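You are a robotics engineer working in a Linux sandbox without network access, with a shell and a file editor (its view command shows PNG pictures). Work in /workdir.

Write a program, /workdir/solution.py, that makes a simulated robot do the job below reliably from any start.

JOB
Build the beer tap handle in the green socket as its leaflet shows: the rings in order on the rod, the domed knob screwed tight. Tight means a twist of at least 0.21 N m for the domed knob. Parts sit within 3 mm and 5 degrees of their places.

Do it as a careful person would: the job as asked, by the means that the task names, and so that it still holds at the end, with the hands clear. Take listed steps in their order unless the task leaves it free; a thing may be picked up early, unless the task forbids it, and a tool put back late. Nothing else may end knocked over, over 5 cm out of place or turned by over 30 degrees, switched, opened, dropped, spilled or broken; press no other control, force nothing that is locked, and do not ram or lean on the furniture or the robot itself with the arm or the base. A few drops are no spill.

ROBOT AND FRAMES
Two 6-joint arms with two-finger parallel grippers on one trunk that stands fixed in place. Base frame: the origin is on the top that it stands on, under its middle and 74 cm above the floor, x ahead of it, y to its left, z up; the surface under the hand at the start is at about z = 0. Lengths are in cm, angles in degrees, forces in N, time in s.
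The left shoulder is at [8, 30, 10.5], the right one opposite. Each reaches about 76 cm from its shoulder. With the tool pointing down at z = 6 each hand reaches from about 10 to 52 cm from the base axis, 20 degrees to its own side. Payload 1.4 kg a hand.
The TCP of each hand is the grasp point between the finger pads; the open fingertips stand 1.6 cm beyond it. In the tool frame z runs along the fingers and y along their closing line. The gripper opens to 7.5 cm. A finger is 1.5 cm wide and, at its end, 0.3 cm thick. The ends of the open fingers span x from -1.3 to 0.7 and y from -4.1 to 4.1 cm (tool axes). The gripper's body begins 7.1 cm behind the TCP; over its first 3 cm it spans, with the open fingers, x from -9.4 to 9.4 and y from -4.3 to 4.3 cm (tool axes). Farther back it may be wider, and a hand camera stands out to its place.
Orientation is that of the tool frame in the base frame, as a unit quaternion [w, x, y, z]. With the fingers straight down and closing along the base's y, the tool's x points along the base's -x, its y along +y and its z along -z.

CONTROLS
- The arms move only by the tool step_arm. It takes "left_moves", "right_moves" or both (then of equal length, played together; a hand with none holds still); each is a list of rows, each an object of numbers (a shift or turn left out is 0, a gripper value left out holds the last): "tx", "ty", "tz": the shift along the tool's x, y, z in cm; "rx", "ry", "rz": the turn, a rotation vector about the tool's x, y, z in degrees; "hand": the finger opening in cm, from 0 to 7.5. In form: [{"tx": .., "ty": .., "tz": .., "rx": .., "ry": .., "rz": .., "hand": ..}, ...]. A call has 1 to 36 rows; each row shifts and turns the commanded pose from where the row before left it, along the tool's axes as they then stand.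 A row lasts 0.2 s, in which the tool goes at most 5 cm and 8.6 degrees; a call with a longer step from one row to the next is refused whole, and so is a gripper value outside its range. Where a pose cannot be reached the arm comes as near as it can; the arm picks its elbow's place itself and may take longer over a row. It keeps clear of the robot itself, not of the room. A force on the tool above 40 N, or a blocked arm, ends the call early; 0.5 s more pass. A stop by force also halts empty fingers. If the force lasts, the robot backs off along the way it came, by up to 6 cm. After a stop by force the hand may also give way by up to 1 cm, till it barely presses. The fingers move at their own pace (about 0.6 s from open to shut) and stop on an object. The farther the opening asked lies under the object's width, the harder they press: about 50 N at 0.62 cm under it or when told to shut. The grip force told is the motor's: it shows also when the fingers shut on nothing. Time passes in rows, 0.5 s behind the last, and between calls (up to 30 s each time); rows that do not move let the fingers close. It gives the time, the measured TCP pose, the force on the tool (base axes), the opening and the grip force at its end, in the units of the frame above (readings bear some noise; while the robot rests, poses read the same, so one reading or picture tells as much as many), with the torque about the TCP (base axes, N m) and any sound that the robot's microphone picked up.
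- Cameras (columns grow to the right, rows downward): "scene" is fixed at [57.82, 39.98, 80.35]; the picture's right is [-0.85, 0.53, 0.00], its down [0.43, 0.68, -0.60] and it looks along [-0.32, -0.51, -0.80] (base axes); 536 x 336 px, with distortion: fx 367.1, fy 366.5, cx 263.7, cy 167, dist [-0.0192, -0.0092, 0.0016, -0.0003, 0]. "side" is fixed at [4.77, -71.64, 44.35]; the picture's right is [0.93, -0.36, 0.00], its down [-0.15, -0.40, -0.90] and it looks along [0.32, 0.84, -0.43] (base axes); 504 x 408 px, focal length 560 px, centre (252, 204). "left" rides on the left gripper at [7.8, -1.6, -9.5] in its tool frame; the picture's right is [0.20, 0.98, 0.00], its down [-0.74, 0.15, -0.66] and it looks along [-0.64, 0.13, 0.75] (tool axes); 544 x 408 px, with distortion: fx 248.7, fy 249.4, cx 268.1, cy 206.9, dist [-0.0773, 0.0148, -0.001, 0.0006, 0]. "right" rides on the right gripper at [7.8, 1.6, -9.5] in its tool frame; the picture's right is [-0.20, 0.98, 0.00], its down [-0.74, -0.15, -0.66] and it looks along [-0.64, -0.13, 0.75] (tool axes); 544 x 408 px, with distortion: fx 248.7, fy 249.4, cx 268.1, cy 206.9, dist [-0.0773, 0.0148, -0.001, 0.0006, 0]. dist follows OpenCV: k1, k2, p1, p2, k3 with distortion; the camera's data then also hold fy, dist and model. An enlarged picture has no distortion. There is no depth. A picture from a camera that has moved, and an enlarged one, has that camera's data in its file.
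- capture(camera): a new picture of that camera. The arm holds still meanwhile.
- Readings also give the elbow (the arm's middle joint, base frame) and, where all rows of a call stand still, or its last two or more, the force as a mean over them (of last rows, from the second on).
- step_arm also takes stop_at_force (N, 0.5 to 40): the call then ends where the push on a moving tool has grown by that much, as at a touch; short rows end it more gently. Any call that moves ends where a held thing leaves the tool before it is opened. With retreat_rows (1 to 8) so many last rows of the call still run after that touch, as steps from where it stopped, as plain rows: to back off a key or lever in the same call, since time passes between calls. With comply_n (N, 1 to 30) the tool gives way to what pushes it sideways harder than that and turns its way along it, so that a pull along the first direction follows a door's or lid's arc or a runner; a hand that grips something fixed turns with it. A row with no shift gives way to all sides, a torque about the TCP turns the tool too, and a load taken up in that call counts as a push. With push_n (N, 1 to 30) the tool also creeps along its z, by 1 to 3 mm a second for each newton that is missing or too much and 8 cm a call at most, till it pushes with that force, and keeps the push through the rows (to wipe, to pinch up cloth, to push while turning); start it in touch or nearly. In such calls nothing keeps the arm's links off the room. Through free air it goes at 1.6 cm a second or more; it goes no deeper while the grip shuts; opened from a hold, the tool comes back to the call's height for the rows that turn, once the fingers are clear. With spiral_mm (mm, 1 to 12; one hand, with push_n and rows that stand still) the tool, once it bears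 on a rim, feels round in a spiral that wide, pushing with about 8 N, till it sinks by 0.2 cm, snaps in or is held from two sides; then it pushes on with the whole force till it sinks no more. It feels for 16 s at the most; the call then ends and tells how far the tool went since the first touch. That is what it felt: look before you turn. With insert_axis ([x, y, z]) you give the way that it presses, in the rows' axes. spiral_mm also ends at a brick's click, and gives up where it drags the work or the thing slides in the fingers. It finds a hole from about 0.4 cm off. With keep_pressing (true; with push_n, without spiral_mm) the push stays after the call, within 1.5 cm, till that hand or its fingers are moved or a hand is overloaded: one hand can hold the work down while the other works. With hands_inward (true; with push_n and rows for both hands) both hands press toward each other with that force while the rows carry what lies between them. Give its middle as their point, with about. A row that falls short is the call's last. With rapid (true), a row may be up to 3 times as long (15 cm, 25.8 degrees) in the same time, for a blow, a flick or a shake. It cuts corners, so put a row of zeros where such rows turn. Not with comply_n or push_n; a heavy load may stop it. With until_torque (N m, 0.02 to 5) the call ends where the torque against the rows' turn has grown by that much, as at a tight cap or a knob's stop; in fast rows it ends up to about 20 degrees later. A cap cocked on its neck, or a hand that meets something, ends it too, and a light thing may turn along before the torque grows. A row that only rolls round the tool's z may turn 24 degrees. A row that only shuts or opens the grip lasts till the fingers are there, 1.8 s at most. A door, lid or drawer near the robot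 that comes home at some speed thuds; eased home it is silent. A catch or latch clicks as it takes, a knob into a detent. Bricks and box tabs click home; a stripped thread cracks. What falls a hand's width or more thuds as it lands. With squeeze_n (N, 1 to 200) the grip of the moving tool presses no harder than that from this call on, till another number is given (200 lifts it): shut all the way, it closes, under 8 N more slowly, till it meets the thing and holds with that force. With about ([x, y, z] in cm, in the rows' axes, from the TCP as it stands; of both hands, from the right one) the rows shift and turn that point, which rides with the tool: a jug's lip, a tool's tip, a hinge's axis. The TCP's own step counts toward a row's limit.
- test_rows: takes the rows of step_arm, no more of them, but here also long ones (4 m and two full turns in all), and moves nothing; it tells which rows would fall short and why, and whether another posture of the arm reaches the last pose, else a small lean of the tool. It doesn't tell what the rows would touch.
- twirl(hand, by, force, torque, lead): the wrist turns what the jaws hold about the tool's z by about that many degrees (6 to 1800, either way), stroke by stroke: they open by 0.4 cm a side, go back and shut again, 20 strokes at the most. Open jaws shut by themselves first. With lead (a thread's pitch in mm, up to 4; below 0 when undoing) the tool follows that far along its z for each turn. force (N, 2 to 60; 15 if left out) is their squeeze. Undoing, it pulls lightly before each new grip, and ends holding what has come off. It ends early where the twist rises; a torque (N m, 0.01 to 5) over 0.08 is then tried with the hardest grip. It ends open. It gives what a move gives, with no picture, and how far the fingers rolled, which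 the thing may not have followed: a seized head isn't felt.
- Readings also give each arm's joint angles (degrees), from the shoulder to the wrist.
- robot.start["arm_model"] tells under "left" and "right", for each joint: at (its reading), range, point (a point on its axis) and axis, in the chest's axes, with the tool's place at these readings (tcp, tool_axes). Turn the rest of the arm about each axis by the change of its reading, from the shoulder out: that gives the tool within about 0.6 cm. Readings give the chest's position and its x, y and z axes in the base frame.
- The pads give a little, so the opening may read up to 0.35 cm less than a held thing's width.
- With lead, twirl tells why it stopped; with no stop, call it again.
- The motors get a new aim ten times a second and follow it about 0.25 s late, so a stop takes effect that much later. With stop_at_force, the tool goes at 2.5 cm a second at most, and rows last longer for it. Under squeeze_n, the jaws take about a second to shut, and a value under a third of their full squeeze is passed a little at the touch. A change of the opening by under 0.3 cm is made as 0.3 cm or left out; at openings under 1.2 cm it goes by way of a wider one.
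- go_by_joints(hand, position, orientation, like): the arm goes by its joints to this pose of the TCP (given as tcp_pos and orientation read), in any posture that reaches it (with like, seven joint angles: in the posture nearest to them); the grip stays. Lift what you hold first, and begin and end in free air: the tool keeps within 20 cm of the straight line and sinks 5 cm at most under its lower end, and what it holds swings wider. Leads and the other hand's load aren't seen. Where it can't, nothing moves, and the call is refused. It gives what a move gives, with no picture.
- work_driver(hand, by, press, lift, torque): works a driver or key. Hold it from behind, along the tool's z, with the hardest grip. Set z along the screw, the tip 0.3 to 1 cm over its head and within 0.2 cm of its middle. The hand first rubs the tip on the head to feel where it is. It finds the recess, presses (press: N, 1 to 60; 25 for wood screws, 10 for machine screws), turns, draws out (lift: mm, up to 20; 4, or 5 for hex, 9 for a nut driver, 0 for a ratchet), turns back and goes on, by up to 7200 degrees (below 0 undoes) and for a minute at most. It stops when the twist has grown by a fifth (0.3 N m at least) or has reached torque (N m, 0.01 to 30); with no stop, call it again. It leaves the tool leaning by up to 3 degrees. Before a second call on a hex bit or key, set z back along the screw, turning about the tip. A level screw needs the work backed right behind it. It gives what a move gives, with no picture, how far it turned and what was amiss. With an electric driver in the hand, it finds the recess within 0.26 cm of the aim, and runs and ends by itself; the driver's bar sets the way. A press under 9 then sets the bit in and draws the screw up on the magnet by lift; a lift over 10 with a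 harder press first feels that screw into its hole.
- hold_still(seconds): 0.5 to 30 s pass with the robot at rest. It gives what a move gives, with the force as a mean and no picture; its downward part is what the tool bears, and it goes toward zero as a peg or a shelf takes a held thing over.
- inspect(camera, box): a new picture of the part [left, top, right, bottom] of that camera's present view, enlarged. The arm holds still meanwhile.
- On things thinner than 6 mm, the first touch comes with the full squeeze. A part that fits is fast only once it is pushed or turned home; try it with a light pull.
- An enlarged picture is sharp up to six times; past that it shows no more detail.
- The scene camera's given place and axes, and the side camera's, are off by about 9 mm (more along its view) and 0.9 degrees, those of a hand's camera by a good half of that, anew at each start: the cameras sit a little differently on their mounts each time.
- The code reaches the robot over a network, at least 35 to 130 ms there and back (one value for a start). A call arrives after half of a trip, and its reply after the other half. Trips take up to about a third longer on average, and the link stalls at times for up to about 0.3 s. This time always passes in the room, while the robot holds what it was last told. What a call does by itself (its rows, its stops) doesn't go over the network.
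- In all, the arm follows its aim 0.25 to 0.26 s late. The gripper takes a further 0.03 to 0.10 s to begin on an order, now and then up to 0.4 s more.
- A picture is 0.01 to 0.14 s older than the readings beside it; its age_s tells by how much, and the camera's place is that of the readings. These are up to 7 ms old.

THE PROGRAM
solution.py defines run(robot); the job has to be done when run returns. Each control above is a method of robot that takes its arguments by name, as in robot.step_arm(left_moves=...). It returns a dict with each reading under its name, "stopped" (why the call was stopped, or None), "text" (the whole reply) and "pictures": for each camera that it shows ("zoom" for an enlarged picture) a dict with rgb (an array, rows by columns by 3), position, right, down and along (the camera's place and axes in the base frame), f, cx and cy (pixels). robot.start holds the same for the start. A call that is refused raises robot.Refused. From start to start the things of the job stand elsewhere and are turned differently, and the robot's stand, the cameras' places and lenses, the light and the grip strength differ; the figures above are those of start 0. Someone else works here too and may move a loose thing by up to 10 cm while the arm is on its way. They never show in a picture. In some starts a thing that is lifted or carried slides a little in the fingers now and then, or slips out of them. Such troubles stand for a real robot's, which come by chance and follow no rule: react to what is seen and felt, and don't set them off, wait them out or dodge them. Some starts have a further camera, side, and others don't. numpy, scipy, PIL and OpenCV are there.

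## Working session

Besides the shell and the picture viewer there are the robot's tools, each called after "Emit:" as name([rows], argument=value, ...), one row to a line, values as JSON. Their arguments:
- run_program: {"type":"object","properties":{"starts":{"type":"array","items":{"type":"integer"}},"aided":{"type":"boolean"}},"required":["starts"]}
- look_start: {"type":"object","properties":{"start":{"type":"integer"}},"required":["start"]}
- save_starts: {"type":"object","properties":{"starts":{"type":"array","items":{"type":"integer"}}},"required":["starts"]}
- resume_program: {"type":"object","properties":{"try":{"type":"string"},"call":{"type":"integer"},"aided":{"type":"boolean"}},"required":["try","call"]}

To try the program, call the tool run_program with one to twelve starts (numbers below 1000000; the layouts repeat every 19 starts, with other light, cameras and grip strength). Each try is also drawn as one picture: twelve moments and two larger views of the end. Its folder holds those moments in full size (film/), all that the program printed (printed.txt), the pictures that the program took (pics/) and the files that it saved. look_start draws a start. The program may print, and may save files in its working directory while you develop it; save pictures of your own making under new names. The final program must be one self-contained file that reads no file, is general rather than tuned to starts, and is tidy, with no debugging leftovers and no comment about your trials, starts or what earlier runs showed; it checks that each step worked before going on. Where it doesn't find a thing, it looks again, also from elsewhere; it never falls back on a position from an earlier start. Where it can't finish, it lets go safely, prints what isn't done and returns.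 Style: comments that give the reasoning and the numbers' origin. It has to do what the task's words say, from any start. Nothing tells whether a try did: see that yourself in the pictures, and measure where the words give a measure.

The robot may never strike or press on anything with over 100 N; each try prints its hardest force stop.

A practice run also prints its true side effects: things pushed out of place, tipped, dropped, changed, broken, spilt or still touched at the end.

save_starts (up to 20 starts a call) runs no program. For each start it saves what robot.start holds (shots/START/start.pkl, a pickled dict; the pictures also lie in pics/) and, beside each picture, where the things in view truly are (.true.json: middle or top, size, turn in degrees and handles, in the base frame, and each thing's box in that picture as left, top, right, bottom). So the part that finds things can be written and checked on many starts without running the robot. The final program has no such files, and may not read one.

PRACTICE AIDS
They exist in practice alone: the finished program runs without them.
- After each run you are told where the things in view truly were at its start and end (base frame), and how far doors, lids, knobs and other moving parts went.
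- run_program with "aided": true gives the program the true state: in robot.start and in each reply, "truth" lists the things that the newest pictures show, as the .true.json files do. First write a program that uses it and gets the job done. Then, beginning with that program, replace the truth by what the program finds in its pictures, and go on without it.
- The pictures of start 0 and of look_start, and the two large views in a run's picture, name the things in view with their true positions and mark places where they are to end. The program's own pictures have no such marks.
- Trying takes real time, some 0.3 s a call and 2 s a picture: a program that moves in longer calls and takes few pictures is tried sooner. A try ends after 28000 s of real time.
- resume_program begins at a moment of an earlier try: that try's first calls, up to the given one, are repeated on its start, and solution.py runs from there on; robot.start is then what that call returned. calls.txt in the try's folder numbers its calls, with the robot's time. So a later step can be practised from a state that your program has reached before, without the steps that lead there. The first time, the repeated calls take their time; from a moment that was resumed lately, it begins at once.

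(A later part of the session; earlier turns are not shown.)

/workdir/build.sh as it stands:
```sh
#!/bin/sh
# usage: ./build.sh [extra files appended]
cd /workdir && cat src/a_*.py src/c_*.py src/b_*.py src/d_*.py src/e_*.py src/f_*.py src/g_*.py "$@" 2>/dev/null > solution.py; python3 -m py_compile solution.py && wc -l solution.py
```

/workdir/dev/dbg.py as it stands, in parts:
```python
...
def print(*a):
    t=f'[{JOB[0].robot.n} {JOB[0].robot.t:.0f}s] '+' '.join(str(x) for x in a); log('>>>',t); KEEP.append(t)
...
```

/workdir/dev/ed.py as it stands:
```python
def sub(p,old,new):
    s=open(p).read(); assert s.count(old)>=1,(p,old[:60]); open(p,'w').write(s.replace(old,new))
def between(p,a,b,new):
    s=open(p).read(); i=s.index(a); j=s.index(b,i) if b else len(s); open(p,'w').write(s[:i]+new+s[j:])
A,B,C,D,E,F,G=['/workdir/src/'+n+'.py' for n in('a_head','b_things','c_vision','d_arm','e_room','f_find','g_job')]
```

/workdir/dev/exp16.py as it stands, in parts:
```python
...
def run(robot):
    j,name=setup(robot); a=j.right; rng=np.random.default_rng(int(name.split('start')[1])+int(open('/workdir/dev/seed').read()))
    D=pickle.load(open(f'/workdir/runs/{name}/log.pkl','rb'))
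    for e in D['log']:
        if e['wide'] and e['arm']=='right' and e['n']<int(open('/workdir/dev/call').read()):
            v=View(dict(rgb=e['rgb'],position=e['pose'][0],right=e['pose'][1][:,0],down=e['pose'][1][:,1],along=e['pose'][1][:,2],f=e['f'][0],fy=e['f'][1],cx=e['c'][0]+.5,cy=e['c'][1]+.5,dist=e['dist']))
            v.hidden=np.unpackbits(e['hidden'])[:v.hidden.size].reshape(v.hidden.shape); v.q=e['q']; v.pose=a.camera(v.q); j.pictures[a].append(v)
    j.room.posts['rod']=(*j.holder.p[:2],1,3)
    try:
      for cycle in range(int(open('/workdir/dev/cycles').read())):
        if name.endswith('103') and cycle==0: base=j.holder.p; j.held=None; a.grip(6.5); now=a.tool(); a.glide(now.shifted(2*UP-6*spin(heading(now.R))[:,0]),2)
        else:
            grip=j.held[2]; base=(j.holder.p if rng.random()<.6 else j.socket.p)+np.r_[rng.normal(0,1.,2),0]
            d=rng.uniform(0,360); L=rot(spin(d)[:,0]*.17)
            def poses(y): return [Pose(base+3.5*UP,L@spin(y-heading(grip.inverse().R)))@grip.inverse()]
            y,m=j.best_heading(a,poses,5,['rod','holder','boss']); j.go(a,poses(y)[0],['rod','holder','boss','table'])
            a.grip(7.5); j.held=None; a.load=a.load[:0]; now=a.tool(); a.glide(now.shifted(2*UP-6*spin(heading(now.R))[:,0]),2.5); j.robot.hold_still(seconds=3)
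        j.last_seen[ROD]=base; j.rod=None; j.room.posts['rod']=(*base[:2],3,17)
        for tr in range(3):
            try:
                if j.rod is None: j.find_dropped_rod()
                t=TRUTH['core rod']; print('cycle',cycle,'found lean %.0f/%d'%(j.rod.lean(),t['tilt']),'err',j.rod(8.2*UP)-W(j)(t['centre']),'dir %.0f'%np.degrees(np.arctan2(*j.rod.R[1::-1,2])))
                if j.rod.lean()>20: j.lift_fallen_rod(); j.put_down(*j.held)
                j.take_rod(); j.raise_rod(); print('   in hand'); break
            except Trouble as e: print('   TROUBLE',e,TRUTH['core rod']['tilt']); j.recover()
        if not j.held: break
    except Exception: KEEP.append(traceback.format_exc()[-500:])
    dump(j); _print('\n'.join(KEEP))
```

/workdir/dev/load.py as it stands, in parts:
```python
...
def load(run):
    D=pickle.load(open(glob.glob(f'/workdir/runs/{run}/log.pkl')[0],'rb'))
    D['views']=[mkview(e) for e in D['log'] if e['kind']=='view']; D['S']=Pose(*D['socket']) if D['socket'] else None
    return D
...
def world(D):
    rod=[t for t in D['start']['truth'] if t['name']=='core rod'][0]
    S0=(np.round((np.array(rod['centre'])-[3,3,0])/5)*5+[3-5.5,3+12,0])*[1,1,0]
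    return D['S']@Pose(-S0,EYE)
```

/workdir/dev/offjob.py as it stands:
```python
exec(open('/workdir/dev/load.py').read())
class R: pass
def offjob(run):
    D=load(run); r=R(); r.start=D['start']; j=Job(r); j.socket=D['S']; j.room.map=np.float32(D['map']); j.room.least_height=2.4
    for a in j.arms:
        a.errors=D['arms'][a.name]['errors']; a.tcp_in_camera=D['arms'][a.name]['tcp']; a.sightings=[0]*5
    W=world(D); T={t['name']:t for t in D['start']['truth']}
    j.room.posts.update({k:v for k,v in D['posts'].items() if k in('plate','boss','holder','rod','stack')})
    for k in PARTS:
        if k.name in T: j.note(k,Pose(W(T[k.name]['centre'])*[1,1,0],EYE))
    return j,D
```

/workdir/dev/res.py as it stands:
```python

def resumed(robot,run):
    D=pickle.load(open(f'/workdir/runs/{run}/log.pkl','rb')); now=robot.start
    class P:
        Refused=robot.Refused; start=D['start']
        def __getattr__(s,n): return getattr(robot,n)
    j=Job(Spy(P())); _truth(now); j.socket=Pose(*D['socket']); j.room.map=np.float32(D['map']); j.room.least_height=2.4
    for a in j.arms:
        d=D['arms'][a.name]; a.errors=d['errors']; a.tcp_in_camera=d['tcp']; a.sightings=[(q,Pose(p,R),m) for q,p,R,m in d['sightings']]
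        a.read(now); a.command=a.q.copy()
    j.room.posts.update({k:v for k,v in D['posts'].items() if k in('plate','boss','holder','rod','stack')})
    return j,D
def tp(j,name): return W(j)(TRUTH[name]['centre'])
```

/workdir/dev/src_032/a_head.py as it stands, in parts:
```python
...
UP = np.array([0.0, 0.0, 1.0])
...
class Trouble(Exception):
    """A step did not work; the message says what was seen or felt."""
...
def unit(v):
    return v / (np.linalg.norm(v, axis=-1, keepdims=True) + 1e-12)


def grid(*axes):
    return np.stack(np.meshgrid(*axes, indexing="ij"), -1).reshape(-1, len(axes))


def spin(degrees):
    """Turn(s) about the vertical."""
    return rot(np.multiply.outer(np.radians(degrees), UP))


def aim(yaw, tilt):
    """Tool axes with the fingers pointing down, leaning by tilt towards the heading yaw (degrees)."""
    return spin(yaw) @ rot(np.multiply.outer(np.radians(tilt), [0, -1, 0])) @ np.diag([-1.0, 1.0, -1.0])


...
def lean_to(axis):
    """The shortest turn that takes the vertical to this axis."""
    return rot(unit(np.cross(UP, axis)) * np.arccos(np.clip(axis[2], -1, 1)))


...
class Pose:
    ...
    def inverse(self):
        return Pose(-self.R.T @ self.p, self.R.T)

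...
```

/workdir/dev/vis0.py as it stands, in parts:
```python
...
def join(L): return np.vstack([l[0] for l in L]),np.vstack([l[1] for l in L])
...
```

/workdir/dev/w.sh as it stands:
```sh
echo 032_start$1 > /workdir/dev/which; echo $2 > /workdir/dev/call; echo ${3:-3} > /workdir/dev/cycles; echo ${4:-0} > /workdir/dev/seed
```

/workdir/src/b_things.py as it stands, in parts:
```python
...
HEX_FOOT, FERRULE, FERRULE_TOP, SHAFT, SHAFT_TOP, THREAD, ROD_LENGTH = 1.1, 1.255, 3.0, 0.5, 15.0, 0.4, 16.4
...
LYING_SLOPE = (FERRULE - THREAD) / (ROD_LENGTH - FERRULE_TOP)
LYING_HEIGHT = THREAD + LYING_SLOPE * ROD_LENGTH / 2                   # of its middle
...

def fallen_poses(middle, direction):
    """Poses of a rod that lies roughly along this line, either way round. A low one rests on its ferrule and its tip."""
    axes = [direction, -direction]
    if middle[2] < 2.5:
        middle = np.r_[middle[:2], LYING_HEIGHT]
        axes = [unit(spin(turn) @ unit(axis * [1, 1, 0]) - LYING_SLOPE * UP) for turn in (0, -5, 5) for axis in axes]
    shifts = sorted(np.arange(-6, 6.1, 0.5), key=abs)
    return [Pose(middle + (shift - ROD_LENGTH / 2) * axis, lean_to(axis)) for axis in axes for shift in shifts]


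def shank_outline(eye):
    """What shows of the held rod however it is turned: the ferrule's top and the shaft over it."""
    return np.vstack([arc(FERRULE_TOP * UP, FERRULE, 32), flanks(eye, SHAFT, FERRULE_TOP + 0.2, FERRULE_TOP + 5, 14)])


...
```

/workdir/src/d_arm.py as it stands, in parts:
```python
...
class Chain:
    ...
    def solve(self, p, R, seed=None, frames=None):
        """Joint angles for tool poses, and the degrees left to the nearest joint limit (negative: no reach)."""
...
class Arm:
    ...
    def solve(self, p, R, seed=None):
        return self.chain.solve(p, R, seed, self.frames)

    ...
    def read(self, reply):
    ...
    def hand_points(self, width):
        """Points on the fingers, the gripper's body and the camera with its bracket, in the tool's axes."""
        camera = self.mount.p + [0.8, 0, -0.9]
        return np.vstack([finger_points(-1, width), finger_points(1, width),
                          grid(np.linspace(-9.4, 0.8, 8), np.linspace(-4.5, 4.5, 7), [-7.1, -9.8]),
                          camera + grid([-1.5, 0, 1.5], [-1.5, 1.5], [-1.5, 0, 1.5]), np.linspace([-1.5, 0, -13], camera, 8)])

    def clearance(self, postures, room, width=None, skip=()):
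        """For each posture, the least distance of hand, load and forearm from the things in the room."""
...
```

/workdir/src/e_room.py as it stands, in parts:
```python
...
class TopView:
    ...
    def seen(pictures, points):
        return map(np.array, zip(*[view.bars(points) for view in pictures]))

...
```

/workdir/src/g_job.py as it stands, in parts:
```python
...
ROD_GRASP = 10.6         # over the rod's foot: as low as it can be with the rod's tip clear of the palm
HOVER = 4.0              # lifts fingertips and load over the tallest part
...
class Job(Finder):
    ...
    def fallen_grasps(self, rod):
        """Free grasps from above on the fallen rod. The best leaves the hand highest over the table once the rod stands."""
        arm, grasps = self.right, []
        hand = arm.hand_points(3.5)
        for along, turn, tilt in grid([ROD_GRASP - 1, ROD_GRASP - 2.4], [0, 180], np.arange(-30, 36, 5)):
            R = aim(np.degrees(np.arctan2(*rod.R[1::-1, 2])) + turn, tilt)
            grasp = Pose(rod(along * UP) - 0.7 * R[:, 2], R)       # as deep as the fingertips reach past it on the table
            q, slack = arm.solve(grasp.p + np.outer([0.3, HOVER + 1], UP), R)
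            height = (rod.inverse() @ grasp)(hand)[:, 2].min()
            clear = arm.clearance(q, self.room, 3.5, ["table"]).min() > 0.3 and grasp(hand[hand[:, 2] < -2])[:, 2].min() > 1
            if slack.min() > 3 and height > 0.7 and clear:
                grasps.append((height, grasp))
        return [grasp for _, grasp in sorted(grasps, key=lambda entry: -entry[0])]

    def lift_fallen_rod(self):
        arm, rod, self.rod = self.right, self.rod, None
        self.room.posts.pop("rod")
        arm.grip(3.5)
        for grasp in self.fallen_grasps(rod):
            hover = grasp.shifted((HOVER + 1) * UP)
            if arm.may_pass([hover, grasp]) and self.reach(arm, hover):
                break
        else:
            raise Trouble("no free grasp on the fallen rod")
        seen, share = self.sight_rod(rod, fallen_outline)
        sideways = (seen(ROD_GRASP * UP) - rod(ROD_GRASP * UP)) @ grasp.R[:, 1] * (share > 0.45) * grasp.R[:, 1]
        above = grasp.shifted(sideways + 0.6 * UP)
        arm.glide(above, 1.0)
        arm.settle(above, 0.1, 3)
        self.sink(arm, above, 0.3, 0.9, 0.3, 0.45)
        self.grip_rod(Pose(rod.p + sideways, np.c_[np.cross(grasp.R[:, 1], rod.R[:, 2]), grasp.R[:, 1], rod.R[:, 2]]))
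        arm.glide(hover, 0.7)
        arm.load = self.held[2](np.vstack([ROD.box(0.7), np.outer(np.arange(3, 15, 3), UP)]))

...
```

View /workdir/runs/043_start97/film.png

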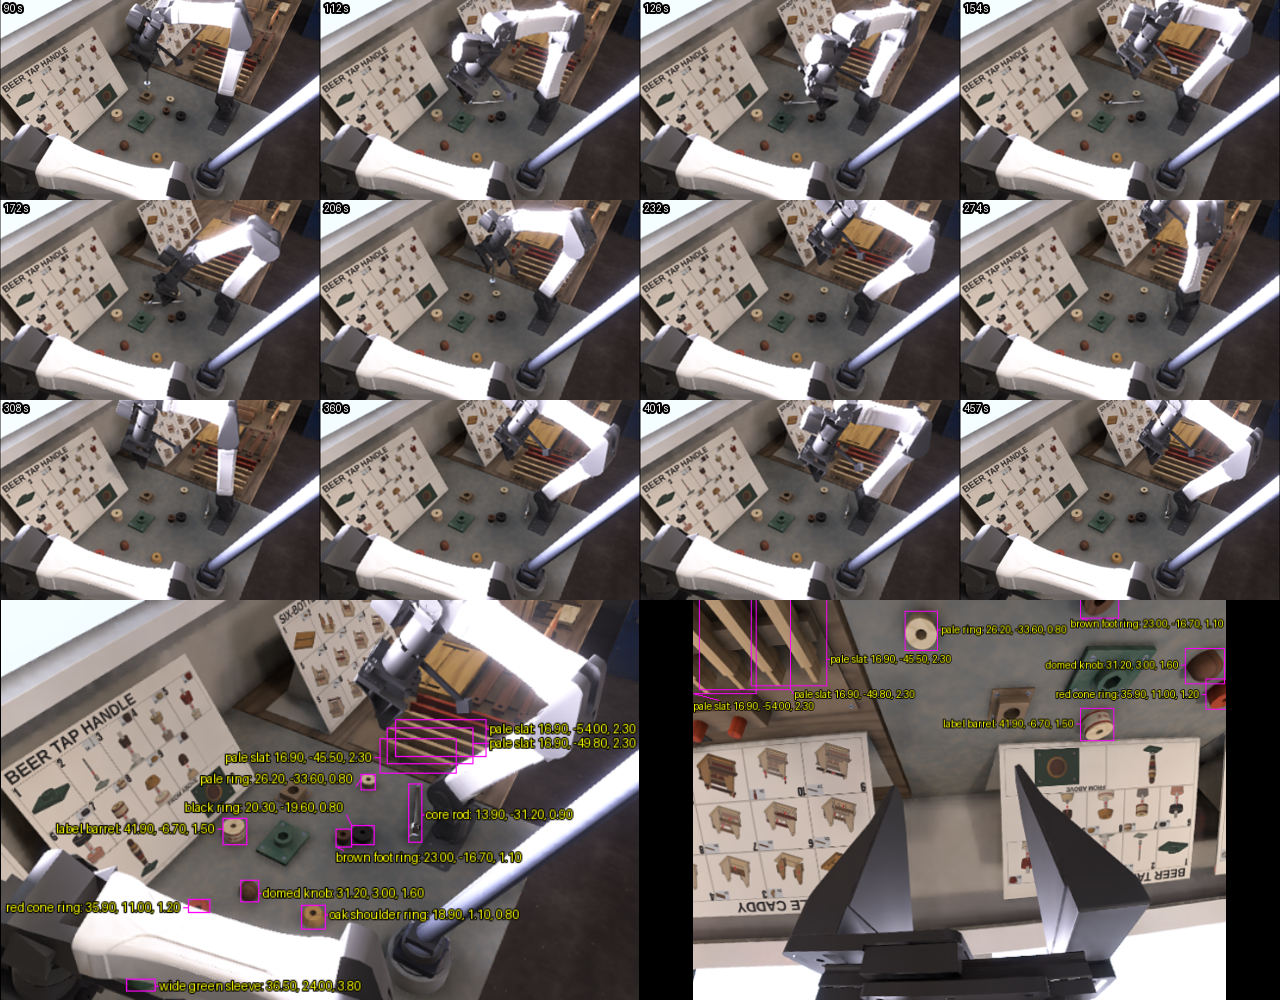

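```bash
cd /workdir && sed -i 's/for tr in range(3)/for tr in range(2)/' dev/exp16.py && ./build.sh dev/dbg.py dev/res.py dev/exp16.py; sh dev/w.sh 98 87 4 0
```

```text
1921 solution.py
```

Emit:
resume_program(try="032_start98", call=87, aided=true)

```text
start 98: the program ran to its end; ended at 272 s after 131 calls; force stops 0; side effects: none; picture: runs/044_start98/film.png
truly, at the start (base frame, cm): core rod middle [43.6, -28.4, 8.6], turned -72.0 degrees; brown foot ring middle [36.5, 10.4, 1.1], turned 117.0 degrees; pale ring middle [48.1, -27.7, 0.8], turned 58.0 degrees; red cone ring middle [23.7, -15.5, 1.2], turned -166.0 degrees; black ring middle [27.8, -30.9, 0.8], turned -57.0 degrees; label barrel middle [30.5, -20.0, 1.5], turned 6.0 degrees; oak shoulder ring middle [40.3, -40.8, 0.8], turned 4.0 degrees; domed knob middle [47.8, -14.3, 1.6], turned -174.0 degrees; red sleeve middle [34.5, 28.0, 3.8], turned 90.0 degrees; black thumb nut middle [37.5, 41.0, 12.5], turned -90.0 degrees; clamp washer middle [37.5, 41.0, 10.7], turned 90.0 degrees; worn sleeve middle [37.5, 41.0, 6.2], turned 90.0 degrees; wide green sleeve middle [41.5, 19.0, 3.8], turned 90.0 degrees; leaflet middle [61.9, 41.0, 13.3], turned -90.0 degrees; pale slat middle [21.9, -50.6, 2.3], turned 0.0 degrees; leaflet middle [62.9, -6.6, 13.3], turned -89.0 degrees
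truly, at the end (base frame, cm): core rod middle [43.0, -21.2, 2.7], turned 150.0 degrees; brown foot ring middle [36.5, 10.4, 1.1], turned 117.0 degrees; pale ring middle [48.1, -27.7, 0.8], turned 58.0 degrees; red cone ring middle [23.7, -15.5, 1.2], turned -166.0 degrees; black ring middle [27.8, -30.9, 0.8], turned -57.0 degrees; label barrel middle [30.5, -20.0, 1.5], turned 6.0 degrees; oak shoulder ring middle [40.3, -40.8, 0.8], turned 4.0 degrees; domed knob middle [47.8, -14.3, 1.6], turned -174.0 degrees; black thumb nut middle [37.5, 41.0, 12.5], turned -90.0 degrees; clamp washer middle [37.5, 41.0, 10.7], turned 90.0 degrees; worn sleeve middle [37.5, 41.0, 6.2], turned 90.0 degrees; red sleeve middle [34.5, 28.0, 3.8], turned 90.0 degrees; pale slat middle [21.9, -50.6, 2.3], turned 0.0 degrees; pale slat middle [21.9, -54.8, 2.3], turned 0.0 degrees; handle peg middle [39.0, -63.3, 3.2], turned -90.0 degrees; pale slat middle [21.9, -59.0, 2.3], turned 0.0 degrees
[63 183s]    TROUBLE the rod was not found again 95
[126 266s] cycle 0 found lean 103/95 err [ 0.03  0.56 -0.38] dir -45
[127 268s]    TROUBLE no free grasp on the fallen rod 95
```

```bash
cd /workdir && sh dev/w.sh 101 94 4 0
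```

```text
(no output)
```

Emit:
resume_program(try="032_start101", call=94, aided=true)

```text
start 101: the program ran to its end; ended at 310 s after 146 calls; force stops 0; side effects: none; picture: runs/045_start101/film.png
truly, at the start (base frame, cm): core rod middle [38.0, -22.0, 8.6], turned -70.0 degrees; brown foot ring middle [26.1, 5.8, 1.1], turned -169.0 degrees; pale ring middle [26.7, -28.9, 0.8], turned -130.0 degrees; red cone ring middle [40.0, 6.0, 1.2], turned -96.0 degrees; black ring middle [13.8, -23.0, 0.8], turned -142.0 degrees; label barrel middle [26.6, 13.2, 1.5], turned -22.0 degrees; oak shoulder ring middle [38.8, -3.6, 0.8], turned -115.0 degrees; domed knob middle [18.1, -10.3, 1.6], turned 63.0 degrees; wide green sleeve middle [36.5, 24.0, 3.8], turned 90.0 degrees; red sleeve middle [29.5, 33.0, 3.8], turned 90.0 degrees; black thumb nut middle [32.5, 46.0, 12.5], turned -90.0 degrees; clamp washer middle [32.5, 46.0, 10.7], turned 90.0 degrees; worn sleeve middle [32.5, 46.0, 6.2], turned 90.0 degrees; leaflet middle [57.3, -14.2, 13.3], turned -88.0 degrees; leaflet middle [56.9, 46.0, 13.3], turned -90.0 degrees; pale slat middle [16.9, -45.5, 2.3], turned 0.0 degrees
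truly, at the end (base frame, cm): core rod middle [19.0, -20.5, 0.9], turned 76.0 degrees; brown foot ring middle [26.1, 5.8, 1.1], turned -169.0 degrees; pale ring middle [26.7, -28.9, 0.8], turned -130.0 degrees; red cone ring middle [40.0, 6.0, 1.2], turned -96.0 degrees; black ring middle [13.8, -23.0, 0.8], turned -142.0 degrees; label barrel middle [26.6, 13.2, 1.5], turned -22.0 degrees; oak shoulder ring middle [38.8, -3.6, 0.8], turned -115.0 degrees; domed knob middle [18.0, -10.1, 1.6], turned 66.0 degrees; clamp washer middle [32.5, 46.0, 10.7], turned 90.0 degrees; red sleeve middle [29.5, 33.0, 3.8], turned 90.0 degrees; worn sleeve middle [32.5, 46.0, 6.2], turned 90.0 degrees; wide green sleeve middle [36.5, 24.0, 3.8], turned 90.0 degrees; leaflet middle [57.3, -14.2, 13.3], turned -88.0 degrees; leaflet middle [56.9, 46.0, 13.3], turned -90.0 degrees; pale slat middle [16.9, -45.5, 2.3], turned 0.0 degrees; pale slat middle [16.9, -49.8, 2.3], turned 0.0 degrees
[61 194s] cycle 0 found lean 86/94 err [26.47 -4.52  2.61] dir 100
[71 208s]    TROUBLE the rod is not in the fingers 94
[141 303s] cycle 0 found lean 84/94 err [  3.94 -28.99   2.53] dir 179
[142 306s]    TROUBLE no free grasp on the fallen rod 94
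```

```bash
cd /workdir && sh dev/w.sh 102 90 4 0
```

```text
(no output)
```

Emit:
resume_program(try="032_start102", call=90, aided=true)

```text
start 102: the program ran to its end; ended at 509 s after 304 calls; force stops 0; side effects: none; picture: runs/046_start102/film.png
truly, at the start (base frame, cm): core rod middle [33.0, -27.0, 8.6], turned -70.0 degrees; brown foot ring middle [37.2, -20.9, 1.1], turned -54.0 degrees; pale ring middle [15.4, -16.3, 0.8], turned -11.0 degrees; red cone ring middle [26.8, -1.0, 1.2], turned -152.0 degrees; black ring middle [36.6, -13.7, 0.8], turned 67.0 degrees; label barrel middle [29.3, -37.4, 1.5], turned -164.0 degrees; oak shoulder ring middle [16.6, -9.4, 0.8], turned 98.0 degrees; domed knob middle [24.8, 11.5, 1.6], turned -158.0 degrees; wide green sleeve middle [31.5, 19.0, 3.8], turned 90.0 degrees; leaflet middle [51.9, 41.0, 13.3], turned -90.0 degrees; black thumb nut middle [27.5, 41.0, 12.5], turned -90.0 degrees; clamp washer middle [27.5, 41.0, 10.7], turned 90.0 degrees; red sleeve middle [24.5, 28.0, 3.8], turned 90.0 degrees; worn sleeve middle [27.5, 41.0, 6.2], turned 90.0 degrees; leaflet middle [52.4, -16.0, 13.3], turned -88.0 degrees; pale slat middle [11.9, -50.6, 2.3], turned 0.0 degrees
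truly, at the end (base frame, cm): core rod middle [34.7, -3.8, 0.9], turned 172.0 degrees; brown foot ring middle [37.2, -20.9, 1.1], turned -54.0 degrees; pale ring middle [15.4, -16.3, 0.8], turned -11.0 degrees; red cone ring middle [26.8, -1.0, 1.2], turned -152.0 degrees; black ring middle [38.9, -15.2, 0.8], turned 59.0 degrees; label barrel middle [29.3, -37.4, 1.5], turned -164.0 degrees; oak shoulder ring middle [16.6, -9.4, 0.8], turned 98.0 degrees; domed knob middle [24.8, 11.5, 1.6], turned -158.0 degrees; black thumb nut middle [27.5, 41.0, 12.5], turned -90.0 degrees; clamp washer middle [27.5, 41.0, 10.7], turned 90.0 degrees; worn sleeve middle [27.5, 41.0, 6.2], turned 90.0 degrees; red sleeve middle [24.5, 28.0, 3.8], turned 90.0 degrees; wide green sleeve middle [31.5, 19.0, 3.8], turned 90.0 degrees; leaflet middle [52.8, -16.0, 13.3], turned -88.0 degrees; leaflet middle [51.9, 41.0, 13.3], turned -90.0 degrees; pale slat middle [11.9, -50.6, 2.3], turned 0.0 degrees
[53 163s] cycle 0 found lean 94/94 err [ 0.22 -0.23  0.02] dir -75
[83 204s]    in hand
[134 275s]    TROUBLE the rod was not found again 18
[181 342s] cycle 1 found lean 18/18 err [ 0.08 -0.29  0.16] dir 132
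[192 357s]    in hand
[239 422s] cycle 2 found lean 93/94 err [0.27 0.34 0.02] dir 69
[240 425s]    TROUBLE no free grasp on the fallen rod 94
[299 503s] cycle 2 found lean 94/94 err [-0.29 -0.28  0.02] dir 65
[300 505s]    TROUBLE no free grasp on the fallen rod 94
```

```bash
cd /workdir && grep -v "^   sink" runs/044_start98/trace.txt | cut -c1-130 | head -40; grep -v "^   sink" runs/045_start101/trace.txt | cut -c1-130 | head -20;  sed -n 22,45p runs/046_start102/trace.txt | cut -c1-130; cat > dev/t59.py <<'E'
exec(open('/workdir/dev/offjob.py').read())
for run,lean,dr in (('046_start102',94,67),('044_start98',95,-45)):
    D=load(run); j,D0=offjob('032_'+run[4:]); Wd=world(D0); t=D['views'][-1].e['truth']['core rod']; mid=Wd(t['centre'])
    ax=spin(dr)@np.array([np.sin(np.radians(lean)),0,np.cos(np.radians(lean))]); rod=Pose(mid-8.2*ax,lean_to(ax)); j.room.posts.pop('rod',None); j.room.posts.pop('stack',None)
    arm=j.right; hand=arm.hand_points(3.5); print(run,mid,j.socket.p,j.room.posts['holder'])
    for along in (5,6.5,8.2,9.6,11,12.5,14):
      for turn in (0,180):
        row=[]
        for tilt in np.arange(-30,36,10):
            R = aim(dr + turn, tilt); grasp = Pose(rod(along * UP) - 0.7 * R[:, 2], R)
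            q, slack = arm.solve(grasp.p + np.outer([0.3, HOVER + 1], UP), R)
            height = (rod.inverse() @ grasp)(hand)[:, 2].min(); c=arm.clearance(q, j.room, 3.5, ["table"]).min(); low=grasp(hand[hand[:, 2] < -2])[:, 2].min()
            row.append('s%3d h%4.1f c%4.1f l%3.1f%s'%(slack.min(),height,c,low,'*' if slack.min()>3 and height>.7 and c>.3 and low>1 else ' '))
        print(along,turn,'|'.join(row))
E
python3 dev/t59.py
```

```text
[4 103s] -- find_dropped_rod
[5 104s] -- rod_in_holder 1
[5 104s] -- study_rod   0 1
[9 v1 r] rod  0.22 lean 16.1 yaw -0 at [  6.98 -11.65   8.39] err [ 1.68 -5.28  5.69] t95 yawerr 1.4
[39 142s] -- study_rod   1 2
[43 v18 r] rod  0.29 lean 93.1 yaw 52 at [ 4.81 -5.08  1.4 ] err [-0.49  1.29 -1.3 ] t95 yawerr -6.4
[47 v20 r] rod  0.30 lean 93.8 yaw 53 at [ 4.66 -5.16  1.57] err [-0.64  1.22 -1.13] t95 yawerr -4.9
[47 159s] -- study_rod   1 2
[51 v22 r] rod  0.45 lean 93.6 yaw 39 at [ 6.15 -4.54  1.1 ] err [ 0.85  1.84 -1.6 ] t95 yawerr -19.5
[55 v24 r] rod  0.39 lean 94.3 yaw 40 at [ 6.08 -4.59  1.18] err [ 0.79  1.78 -1.52] t95 yawerr -18.3
[55 170s] -- study_rod   1 2
[59 v26 r] rod  0.37 lean 114.3 yaw 98 at [ 5.81 -7.71  2.98] err [ 0.51 -1.33  0.28] t95 yawerr -19.7
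[63 v28 r] rod  0.31 lean 114.1 yaw 98 at [ 5.82 -7.75  2.99] err [ 0.53 -1.38  0.29] t95 yawerr -20.1
>>> [63 183s]    TROUBLE the rod was not found again 95
[63 183s] -- recover
[67 188s] -- find_dropped_rod
[68 191s] -- rod_in_holder 1
[68 191s] -- study_rod   0 1
[72 v30 r] rod  0.20 lean 15.5 yaw 1 at [  6.57 -13.63   8.26] err [ 1.27 -7.25  5.56] t95 yawerr 3.0
[102 229s] -- study_rod   1 2
[106 v47 r] rod  0.54 lean 102.3 yaw 56 at [ 5.15 -5.81  2.49] err [-0.15  0.56 -0.21] t95 yawerr -1.7
[110 v49 r] rod  0.49 lean 102.5 yaw 57 at [ 5.33 -5.82  2.32] err [ 0.03  0.56 -0.38] t95 yawerr -1.1
[110 243s] -- study_rod   1 2
[114 v51 r] rod  0.31 lean 93.1 yaw 48 at [ 7.54 -7.6   0.4 ] err [ 2.24 -1.22 -2.3 ] t95 yawerr -10.4
[118 v53 r] rod  0.32 lean 93.2 yaw 47 at [ 4.89 -4.11  0.96] err [-0.41  2.26 -1.74] t95 yawerr -10.7
[118 254s] -- study_rod   1 2
[122 v55 r] rod  0.35 lean 109.6 yaw 75 at [ 7.31 -9.41  2.07] err [ 2.02 -3.03 -0.63] t95 yawerr 16.8
[126 v57 r] rod  0.34 lean 107.9 yaw 73 at [ 4.36 -6.22  3.73] err [-0.94  0.15  1.03] t95 yawerr 15.1
>>> [126 266s] cycle 0 found lean 103/95 err [ 0.03  0.56 -0.38] dir -45
[126 266s] -- lift_fallen_rod
>>> [127 268s]    TROUBLE no free grasp on the fallen rod 95
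[127 268s] -- recover
[4 112s] -- find_dropped_rod
[5 114s] -- rod_in_holder 1
[5 114s] -- study_rod   0 1
[9 v1 r] rod  0.17 lean 15.7 yaw -1 at [ 6.57 -9.74  8.41] err [19.43  1.53  7.51] t94 yawerr 10.0
[37 154s] -- study_rod   1 2
[41 v17 r] rod  0.45 lean 94.0 yaw 13 at [ 8.17 -5.1   5.77] err [21.03  6.18  4.87] t94 yawerr 23.7
[45 v19 r] rod  0.30 lean 93.9 yaw 13 at [ 8.29 -4.86  5.68] err [21.15  6.41  4.78] t94 yawerr 23.5
[45 171s] -- study_rod   1 2
[49 v21 r] rod  0.14 lean 60.0 yaw 17 at [ 15.55 -13.8    1.23] err [28.41 -2.52  0.33] t94 yawerr 28.1
[53 v23 r] rod  0.24 lean 59.8 yaw 17 at [ 16.04 -14.13   1.32] err [28.9  -2.86  0.42] t94 yawerr 27.6
[53 182s] -- study_rod   1 2
[57 v25 r] rod  0.34 lean 94.6 yaw 12 at [10.1  -4.33  4.26] err [22.96  6.95  3.36] t94 yawerr 22.2
[61 v27 r] rod  0.42 lean 85.7 yaw 9 at [ 13.61 -15.79   3.51] err [26.47 -4.52  2.61] t94 yawerr 20.1
>>> [61 194s] cycle 0 found lean 86/94 err [26.47 -4.52  2.61] dir 100
[61 194s] -- lift_fallen_rod
[65 v28 r] rod near  0.12 lean 85.6 yaw 9 at [ 15.49 -23.77   2.97] err [26.94 -4.44  2.69] t94 yawerr 19.8
>>> [71 208s]    TROUBLE the rod is not in the fingers 94
[71 208s] -- recover
[76 213s] -- find_dropped_rod
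[77 218s] -- rod_in_holder 1
[83 v27 r] foot  0.88 lean 2.5 yaw -11 at [  9.62 -20.4   16.43] err [ 0.08 -0.15  0.03] t1 yawerr -2.3
>>> [83 204s]    in hand
[87 214s] -- find_dropped_rod
[88 215s] -- rod_in_holder 1
[88 215s] -- study_rod   0 1
[92 v29 r] rod  0.18 lean 13.2 yaw 0 at [  5.02 -10.22   8.2 ] err [  6.47 -12.17  -1.6 ] t18 yawerr 2.7
[110 238s] -- study_rod   1 2
[114 v40 r] rod  0.28 lean 121.7 yaw 75 at [ 14.65 -12.65   1.82] err [ 16.1  -14.59  -7.98] t18 yawerr 17.4
[118 v42 r] rod  0.30 lean 121.7 yaw 75 at [ 14.72 -12.71   1.76] err [ 16.17 -14.65  -8.04] t18 yawerr 17.3
[118 252s] -- study_rod   1 2
[122 v44 r] rod  0.28 lean 50.4 yaw 8 at [ 14.75 -13.48   1.78] err [ 16.2  -15.42  -8.02] t18 yawerr 10.6
[126 v46 r] rod  0.30 lean 50.6 yaw 8 at [ 14.77 -13.35   1.77] err [ 16.22 -15.29  -8.03] t18 yawerr 10.6
[126 262s] -- study_rod   1 2
[130 v48 r] rod  0.32 lean 114.4 yaw 44 at [13.77 -9.01  3.66] err [ 15.22 -10.96  -6.14] t18 yawerr -13.4
[134 v50 r] rod  0.27 lean 68.5 yaw 19 at [14.06 -8.83  3.16] err [ 15.51 -10.77  -6.64] t18 yawerr 21.1
>>> [134 275s]    TROUBLE the rod was not found again 18
[134 275s] -- recover
[138 280s] -- find_dropped_rod
[139 283s] -- rod_in_holder 1
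[139 283s] -- study_rod   0 1
[143 v52 r] rod  0.22 lean 13.4 yaw 1 at [  6.53 -13.13   8.51] err [  7.97 -15.07  -1.29] t18 yawerr 3.4
[161 308s] -- study_rod   1 2
[165 v63 r] rod  0.37 lean 128.6 yaw 150 at [ 11.46 -12.52   3.21] err [ 12.91 -14.46  -6.59] t18 yawerr -27.3
[169 v65 r] rod  0.31 lean 52.5 yaw 7 at [ 14.2  -12.85   2.24] err [ 15.65 -14.79  -7.56] t18 yawerr 9.7
046_start102 [35.04 -2.49  0.9 ] [ 27.52 -13.48   0.  ] (np.float64(32.69810350041772), np.float64(-25.487515106962036), 3.2, 1.97)
5 0 s-25 h 0.1 c 0.3 l1.6 |s -8 h-2.0 c 1.1 l2.6 |s  4 h-4.0 c 2.5 l3.5 |s 17 h-5.9 c 3.6 l4.3 |s 28 h-7.8 c 3.5 l4.2 |s 40 h-9.3 c 3.3 l3.9 |s 52 h-10.3 c 2.8 l3.6 
5 180 s-25 h-8.7 c-0.1 l1.6 |s-26 h-7.9 c 1.2 l2.6 |s-28 h-6.7 c 1.9 l3.5 |s-31 h-5.3 c 2.3 l4.3 |s-34 h-4.1 c 2.8 l4.2 |s-37 h-2.7 c 2.9 l3.9 |s-40 h-1.1 c 1.8 l3.6 
6.5 0 s-99 h 1.6 c-0.3 l1.5 |s-13 h-0.5 c 0.7 l2.5 |s  2 h-2.5 c 2.0 l3.4 |s 15 h-4.4 c 3.0 l4.2 |s 28 h-6.3 c 4.0 l4.1 |s 40 h-7.8 c 4.0 l3.8 |s 52 h-8.8 c 2.2 l3.5 
6.5 180 s-27 h-7.2 c-0.6 l1.5 |s-28 h-6.4 c 1.4 l2.5 |s-30 h-5.2 c 2.4 l3.4 |s-32 h-3.8 c 3.2 l4.2 |s-35 h-2.6 c 3.7 l4.1 |s-38 h-1.2 c 2.6 l3.8 |s-41 h 0.4 c 1.6 l3.5 
8.2 0 s-99 h 3.3 c 0.1 l1.4 |s-22 h 1.2 c 0.4 l2.4 |s -1 h-0.8 c 1.4 l3.3 |s 13 h-2.7 c 2.4 l4.1 |s 26 h-4.6 c 3.5 l4.0 |s 39 h-6.1 c 3.8 l3.7 |s 52 h-7.1 c 2.1 l3.4 
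8.2 180 s-30 h-5.5 c-0.3 l1.4 |s-30 h-4.7 c 1.3 l2.4 |s-31 h-3.5 c 3.0 l3.3 |s-34 h-2.1 c 3.9 l4.1 |s-36 h-0.9 c 3.3 l4.0 |s-39 h 0.5 c 2.6 l3.7 |s-42 h 2.1 c 2.0 l3.4 
9.6 0 s-99 h 4.7 c 0.1 l1.3 |s-99 h 2.6 c 0.6 l2.3 |s -4 h 0.6 c 1.2 l3.2 |s 11 h-1.3 c 2.0 l4.0 |s 25 h-3.2 c 3.0 l3.9 |s 39 h-4.7 c 3.6 l3.6 |s 52 h-5.7 c 2.0 l3.3 
9.6 180 s-31 h-4.1 c 0.1 l1.3 |s-32 h-3.3 c 1.7 l2.3 |s-33 h-2.1 c 3.3 l3.2 |s-35 h-0.7 c 3.8 l4.0 |s-37 h 0.5 c 3.4 l3.9 |s-40 h 1.9 c 2.7 l3.6 |s-43 h 3.5 c 2.2 l3.3 
11 0 s-99 h 6.1 c 0.0 l1.2 |s-99 h 4.0 c 0.8 l2.2 |s-10 h 2.0 c 1.2 l3.1 |s  9 h 0.1 c 1.9 l3.9 |s 24 h-1.8 c 2.5 l3.8 |s 38 h-3.3 c 2.9 l3.5 |s 52 h-4.3 c 1.9 l3.2 
11 180 s-33 h-2.7 c-0.0 l1.2 |s-33 h-1.9 c 2.0 l2.2 |s-34 h-0.7 c 3.3 l3.1 |s-36 h 0.7 c 3.3 l3.9 |s-38 h 1.9 c 3.3 l3.8 |s-40 h 3.3 c 2.9 l3.5 |s-43 h 4.9 c 2.8 l3.2 
12.5 0 s-99 h 7.6 c 0.3 l1.1 |s-99 h 5.5 c 0.9 l2.1 |s-99 h 3.5 c 0.7 l3.0 |s  5 h 1.6 c 1.7 l3.8*|s 22 h-0.3 c 2.1 l3.7 |s 37 h-1.8 c 2.3 l3.4 |s 52 h-2.8 c 2.4 l3.1 
12.5 180 s-34 h-1.2 c-0.1 l1.1 |s-34 h-0.4 c 1.9 l2.1 |s-35 h 0.8 c 2.5 l3.0 |s-37 h 2.2 c 2.5 l3.8 |s-39 h 3.4 c 2.5 l3.7 |s-41 h 4.8 c 2.4 l3.4 |s-99 h 6.4 c 2.1 l3.1 
14 0 s-99 h 9.1 c 0.6 l1.0 |s-99 h 7.0 c 1.0 l2.0 |s-99 h 5.0 c 0.7 l2.9 |s  1 h 3.1 c 1.3 l3.7 |s 20 h 1.2 c 1.6 l3.6*|s 36 h-0.3 c 1.7 l3.3 |s 51 h-1.3 c 1.8 l3.0 
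14 180 s-36 h 0.3 c 0.8 l1.0 |s-35 h 1.1 c 1.9 l2.0 |s-36 h 2.3 c 1.9 l2.9 |s-38 h 3.7 c 1.9 l3.7 |s-40 h 4.9 c 1.9 l3.6 |s-42 h 6.3 c 1.9 l3.3 |s-99 h 7.9 c 1.7 l3.0 Traceback (most recent call last):
  File "/workdir/dev/t59.py", line 3, in <module>
    D=load(run); j,D0=offjob('032_'+run[4:]); Wd=world(D0); t=D['views'][-1].e['truth']['core rod']; mid=Wd(t['centre'])
                      ~~~~~~^^^^^^^^^^^^^^^^
  File "<string>", line 4, in offjob
TypeError: 'numpy.ndarray' object is not callable
```

```bash
cd /workdir && cat > /tmp/e1.py <<'E'
exec(open('/workdir/dev/ed.py').read())
sub(G,"grid([ROD_GRASP - 1, ROD_GRASP - 2.4], [0, 180], np.arange(-30, 36, 5))","grid(np.arange(8, SHAFT_TOP - 0.9, 1.5), [0, 180], np.arange(-30, 36, 5))")
sub(G,'''"""Free grasps from above on the fallen rod. The best leaves the hand highest over the table once the rod stands."""''',
'''"""Free grasps from above on the fallen rod. A good one is near its heavy foot, but leaves room to stand it up."""''')
sub(G,"grasps.append((height, grasp))","grasps.append((min(height, 5) - 0.4 * along, grasp))")
sub(G,'''        sideways = (seen(ROD_GRASP * UP) - rod(ROD_GRASP * UP)) @ grasp.R[:, 1] * (share > 0.45) * grasp.R[:, 1]
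''','''        if share < 0.35:
            raise Trouble("the rod is not where it seemed to be")
        along = rod.inverse()(grasp.p) * UP
        sideways = (seen(along) - rod(along)) @ grasp.R[:, 1] * grasp.R[:, 1]
''')
between(B,'def fallen_poses','def shank_outline','''def fallen_poses(middle, direction):
    """Poses of a rod that lies roughly along this line, either way round. A low one may rest on its ferrule and its tip."""
    lines = [(middle, unit(axis + rise * UP)) for rise in (0, -0.13, 0.13) for axis in (direction, -direction)]
    if middle[2] < 2.5:
        lines += [(np.r_[middle[:2], LYING_HEIGHT], unit(spin(turn) @ unit(direction * [1, 1, 0]) - LYING_SLOPE * UP))
                  for turn in (0, -5, 5, 175, 180, 185)]
    shifts = sorted(np.arange(-6, 6.1, 0.5), key=abs)
    return [Pose(point + (shift - ROD_LENGTH / 2) * axis, lean_to(axis)) for point, axis in lines for shift in shifts]


''')
E
python3 /tmp/e1.py && ./build.sh dev/dbg.py
```

```text
1882 solution.py
```

Emit:
run_program(starts=[99,103,109,110], aided=true)

```text
start 99: the program ran to its end; ended at 734 s after 542 calls; force stops 0; side effects: none; picture: runs/047_start99/film.png
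truly, at the start (base frame, cm): core rod middle [33.0, -22.0, 8.6], turned -70.0 degrees; brown foot ring middle [17.2, -3.1, 1.1], turned 104.0 degrees; pale ring middle [19.0, -9.9, 0.8], turned -135.0 degrees; red cone ring middle [22.3, 4.7, 1.2], turned 149.0 degrees; black ring middle [32.7, 3.7, 0.8], turned -31.0 degrees; label barrel middle [36.1, -14.0, 1.5], turned 113.0 degrees; oak shoulder ring middle [27.2, -28.9, 0.8], turned -64.0 degrees; domed knob middle [19.0, 14.4, 1.6], turned -26.0 degrees; wide green sleeve middle [31.5, 24.0, 3.8], turned 90.0 degrees; red sleeve middle [24.5, 33.0, 3.8], turned 90.0 degrees; black thumb nut middle [27.5, 46.0, 12.5], turned -90.0 degrees; clamp washer middle [27.5, 46.0, 10.7], turned 90.0 degrees; leaflet middle [51.9, 46.0, 13.3], turned -90.0 degrees; worn sleeve middle [27.5, 46.0, 6.2], turned 90.0 degrees; leaflet middle [52.1, -11.0, 13.3], turned -89.0 degrees; pale slat middle [11.9, -45.6, 2.3], turned 0.0 degrees
truly, at the end (base frame, cm): core rod middle [27.5, -10.0, 9.2], turned -33.0 degrees; brown foot ring middle [27.5, -10.0, 5.1], turned 79.0 degrees; pale ring middle [27.5, -10.0, 7.0], turned -106.0 degrees; red cone ring middle [27.5, -10.0, 9.0], turned 120.0 degrees; black ring middle [27.5, -10.0, 10.9], turned -43.0 degrees; label barrel middle [27.5, -10.0, 13.2], turned -160.0 degrees; oak shoulder ring middle [27.5, -10.0, 15.5], turned -71.0 degrees; domed knob middle [27.5, -10.0, 17.9], turned -68.0 degrees; black thumb nut middle [27.5, 46.0, 12.5], turned -90.0 degrees; clamp washer middle [27.5, 46.0, 10.7], turned 90.0 degrees; red sleeve middle [24.5, 33.0, 3.8], turned 90.0 degrees; worn sleeve middle [27.5, 46.0, 6.2], turned 90.0 degrees; wide green sleeve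 middle [31.5, 24.0, 3.8], turned 90.0 degrees; pale slat middle [11.9, -45.6, 2.3], turned 0.0 degrees; pale slat middle [11.9, -49.8, 2.3], turned 0.0 degrees; pale slat middle [11.9, -54.0, 2.3], turned 0.0 degrees
[537 726s] The knob is tight: 0.42 N m, where 0.21 are asked.
[541 730s] The tap handle is built. cpu 15

start 103: the program ran to its end; ended at 729 s after 582 calls; force stops 0; side effects: none; picture: runs/047_start103/film.png
truly, at the start (base frame, cm): core rod middle [38.0, -22.0, 8.6], turned -70.0 degrees; brown foot ring middle [30.5, -19.9, 1.1], turned -110.0 degrees; pale ring middle [17.2, -18.9, 0.8], turned 57.0 degrees; red cone ring middle [48.1, 12.4, 1.2], turned 92.0 degrees; black ring middle [28.3, -30.2, 0.8], turned -145.0 degrees; label barrel middle [17.9, 3.9, 1.5], turned -54.0 degrees; oak shoulder ring middle [17.0, -9.3, 0.8], turned 127.0 degrees; domed knob middle [32.2, 7.3, 1.6], turned 6.0 degrees; wide green sleeve middle [36.5, 24.0, 3.8], turned 90.0 degrees; red sleeve middle [29.5, 33.0, 3.8], turned 90.0 degrees; clamp washer middle [32.5, 46.0, 10.7], turned 90.0 degrees; black thumb nut middle [32.5, 46.0, 12.5], turned -90.0 degrees; worn sleeve middle [32.5, 46.0, 6.2], turned 90.0 degrees; leaflet middle [55.9, -15.7, 13.3], turned -93.0 degrees; leaflet middle [56.9, 46.0, 13.3], turned -90.0 degrees; pale slat middle [16.9, -45.5, 2.3], turned 0.0 degrees
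truly, at the end (base frame, cm): core rod middle [32.5, -10.0, 9.2], turned -33.0 degrees; brown foot ring middle [32.5, -10.0, 5.1], turned -102.0 degrees; pale ring middle [32.5, -10.0, 7.0], turned 68.0 degrees; red cone ring middle [32.5, -10.0, 9.0], turned 51.0 degrees; black ring middle [32.4, -10.0, 10.9], turned -101.0 degrees; label barrel middle [32.5, -10.0, 13.2], turned -95.0 degrees; oak shoulder ring middle [32.5, -10.1, 15.5], turned 99.0 degrees; domed knob middle [32.5, -10.0, 17.9], turned -18.0 degrees; black thumb nut middle [32.5, 46.0, 12.5], turned -90.0 degrees; clamp washer middle [32.5, 46.0, 10.7], turned 90.0 degrees; worn sleeve middle [32.5, 46.0, 6.2], turned 90.0 degrees; red sleeve middle [29.5, 33.0, 3.8], turned 90.0 degrees; pale slat middle [16.9, -45.5, 2.3], turned 0.0 degrees; pale slat middle [16.9, -49.8, 2.3], turned 0.0 degrees; wide green sleeve middle [36.5, 24.0, 3.8], turned 90.0 degrees; pale slat middle [16.9, -54.0, 2.3], turned 0.0 degrees
[577 722s] The knob is tight: 0.39 N m, where 0.21 are asked.
[581 726s] The tap handle is built. cpu 21

start 109: the program ran to its end; ended at 713 s after 546 calls; force stops 0; side effects: none; picture: runs/047_start109/film.png
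truly, at the start (base frame, cm): core rod middle [38.0, -22.0, 8.6], turned -70.0 degrees; brown foot ring middle [35.3, -2.0, 1.1], turned -99.0 degrees; pale ring middle [29.2, -36.7, 0.8], turned -28.0 degrees; red cone ring middle [22.2, 15.5, 1.2], turned -143.0 degrees; black ring middle [42.5, 1.9, 0.8], turned 17.0 degrees; label barrel middle [41.0, -13.3, 1.5], turned -32.0 degrees; oak shoulder ring middle [30.2, -20.6, 0.8], turned -118.0 degrees; domed knob middle [27.6, 0.2, 1.6], turned -169.0 degrees; wide green sleeve middle [36.5, 24.0, 3.8], turned 90.0 degrees; red sleeve middle [29.5, 33.0, 3.8], turned 90.0 degrees; black thumb nut middle [32.5, 46.0, 12.5], turned -90.0 degrees; clamp washer middle [32.5, 46.0, 10.7], turned 90.0 degrees; worn sleeve middle [32.5, 46.0, 6.2], turned 90.0 degrees; leaflet middle [56.9, 46.0, 13.3], turned -90.0 degrees; leaflet middle [56.9, -10.0, 13.3], turned -90.0 degrees; pale slat middle [16.9, -45.5, 2.3], turned 0.0 degrees
truly, at the end (base frame, cm): core rod middle [32.5, -10.0, 9.2], turned -33.0 degrees; brown foot ring middle [32.5, -10.0, 5.1], turned -103.0 degrees; pale ring middle [32.5, -10.0, 7.0], turned 16.0 degrees; red cone ring middle [32.5, -10.0, 9.0], turned 178.0 degrees; black ring middle [32.5, -10.0, 10.9], turned 49.0 degrees; label barrel middle [32.5, -10.0, 13.2], turned 40.0 degrees; oak shoulder ring middle [32.5, -9.9, 15.5], turned -104.0 degrees; domed knob middle [32.5, -10.0, 17.9], turned 163.0 degrees; black thumb nut middle [32.5, 46.0, 12.5], turned -90.0 degrees; clamp washer middle [32.5, 46.0, 10.7], turned 90.0 degrees; worn sleeve middle [32.5, 46.0, 6.2], turned 90.0 degrees; red sleeve middle [29.5, 33.0, 3.8], turned 90.0 degrees; pale slat middle [16.9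, -45.5, 2.3], turned 0.0 degrees; wide green sleeve middle [36.5, 24.0, 3.8], turned 90.0 degrees; pale slat middle [16.9, -49.8, 2.3], turned 0.0 degrees; pale slat middle [16.9, -54.0, 2.3], turned 0.0 degrees
[541 706s] The knob is tight: 0.43 N m, where 0.21 are asked.
[545 710s] The tap handle is built. cpu 15

start 110: the program ran to its end; ended at 717 s after 548 calls; force stops 0; side effects: none; picture: runs/047_start110/film.png
truly, at the start (base frame, cm): core rod middle [43.1, -32.2, 8.6], turned -72.0 degrees; brown foot ring middle [32.1, -4.8, 1.1], turned 115.0 degrees; pale ring middle [48.1, -25.3, 0.8], turned -103.0 degrees; red cone ring middle [40.2, 0.8, 1.2], turned 52.0 degrees; black ring middle [44.4, -9.0, 0.8], turned 143.0 degrees; label barrel middle [22.3, -26.1, 1.5], turned 43.0 degrees; oak shoulder ring middle [27.7, -38.0, 0.8], turned -174.0 degrees; domed knob middle [48.4, 10.1, 1.6], turned -78.0 degrees; black thumb nut middle [37.5, 36.0, 12.5], turned -90.0 degrees; clamp washer middle [37.5, 36.0, 10.7], turned 90.0 degrees; worn sleeve middle [37.5, 36.0, 6.2], turned 90.0 degrees; red sleeve middle [34.5, 23.0, 3.8], turned 90.0 degrees; wide green sleeve middle [41.5, 14.0, 3.8], turned 90.0 degrees; leaflet middle [61.9, 36.0, 13.3], turned -90.0 degrees; leaflet middle [62.1, -21.3, 13.3], turned -88.0 degrees; pale slat middle [21.9, -55.6, 2.3], turned 0.0 degrees
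truly, at the end (base frame, cm): core rod middle [37.5, -20.0, 9.2], turned -33.0 degrees; brown foot ring middle [37.5, -20.0, 5.1], turned 87.0 degrees; pale ring middle [37.6, -20.0, 7.0], turned -100.0 degrees; red cone ring middle [37.5, -20.0, 9.0], turned 23.0 degrees; black ring middle [37.6, -20.0, 10.9], turned 126.0 degrees; label barrel middle [37.5, -20.0, 13.2], turned 69.0 degrees; oak shoulder ring middle [37.5, -20.0, 15.5], turned -140.0 degrees; domed knob middle [37.5, -20.0, 17.9], turned -149.0 degrees; black thumb nut middle [37.5, 36.0, 12.5], turned -90.0 degrees; clamp washer middle [37.5, 36.0, 10.7], turned 90.0 degrees; worn sleeve middle [37.5, 36.0, 6.2], turned 90.0 degrees; red sleeve middle [34.5, 23.0, 3.8], turned 90.0 degrees; pale slat middle [21.9, -55.6, 2.3], turned 0.0 degrees; pale slat middle [21.9, -59.8, 2.3], turned 0.0 degrees; wide green sleeve middle [41.5, 14.0, 3.8], turned 90.0 degrees; pale slat middle [21.9, -64.0, 2.3], turned 0.0 degrees
[543 711s] The knob is tight: 0.38 N m, where 0.21 are asked.
[547 715s] The tap handle is built. cpu 15
```

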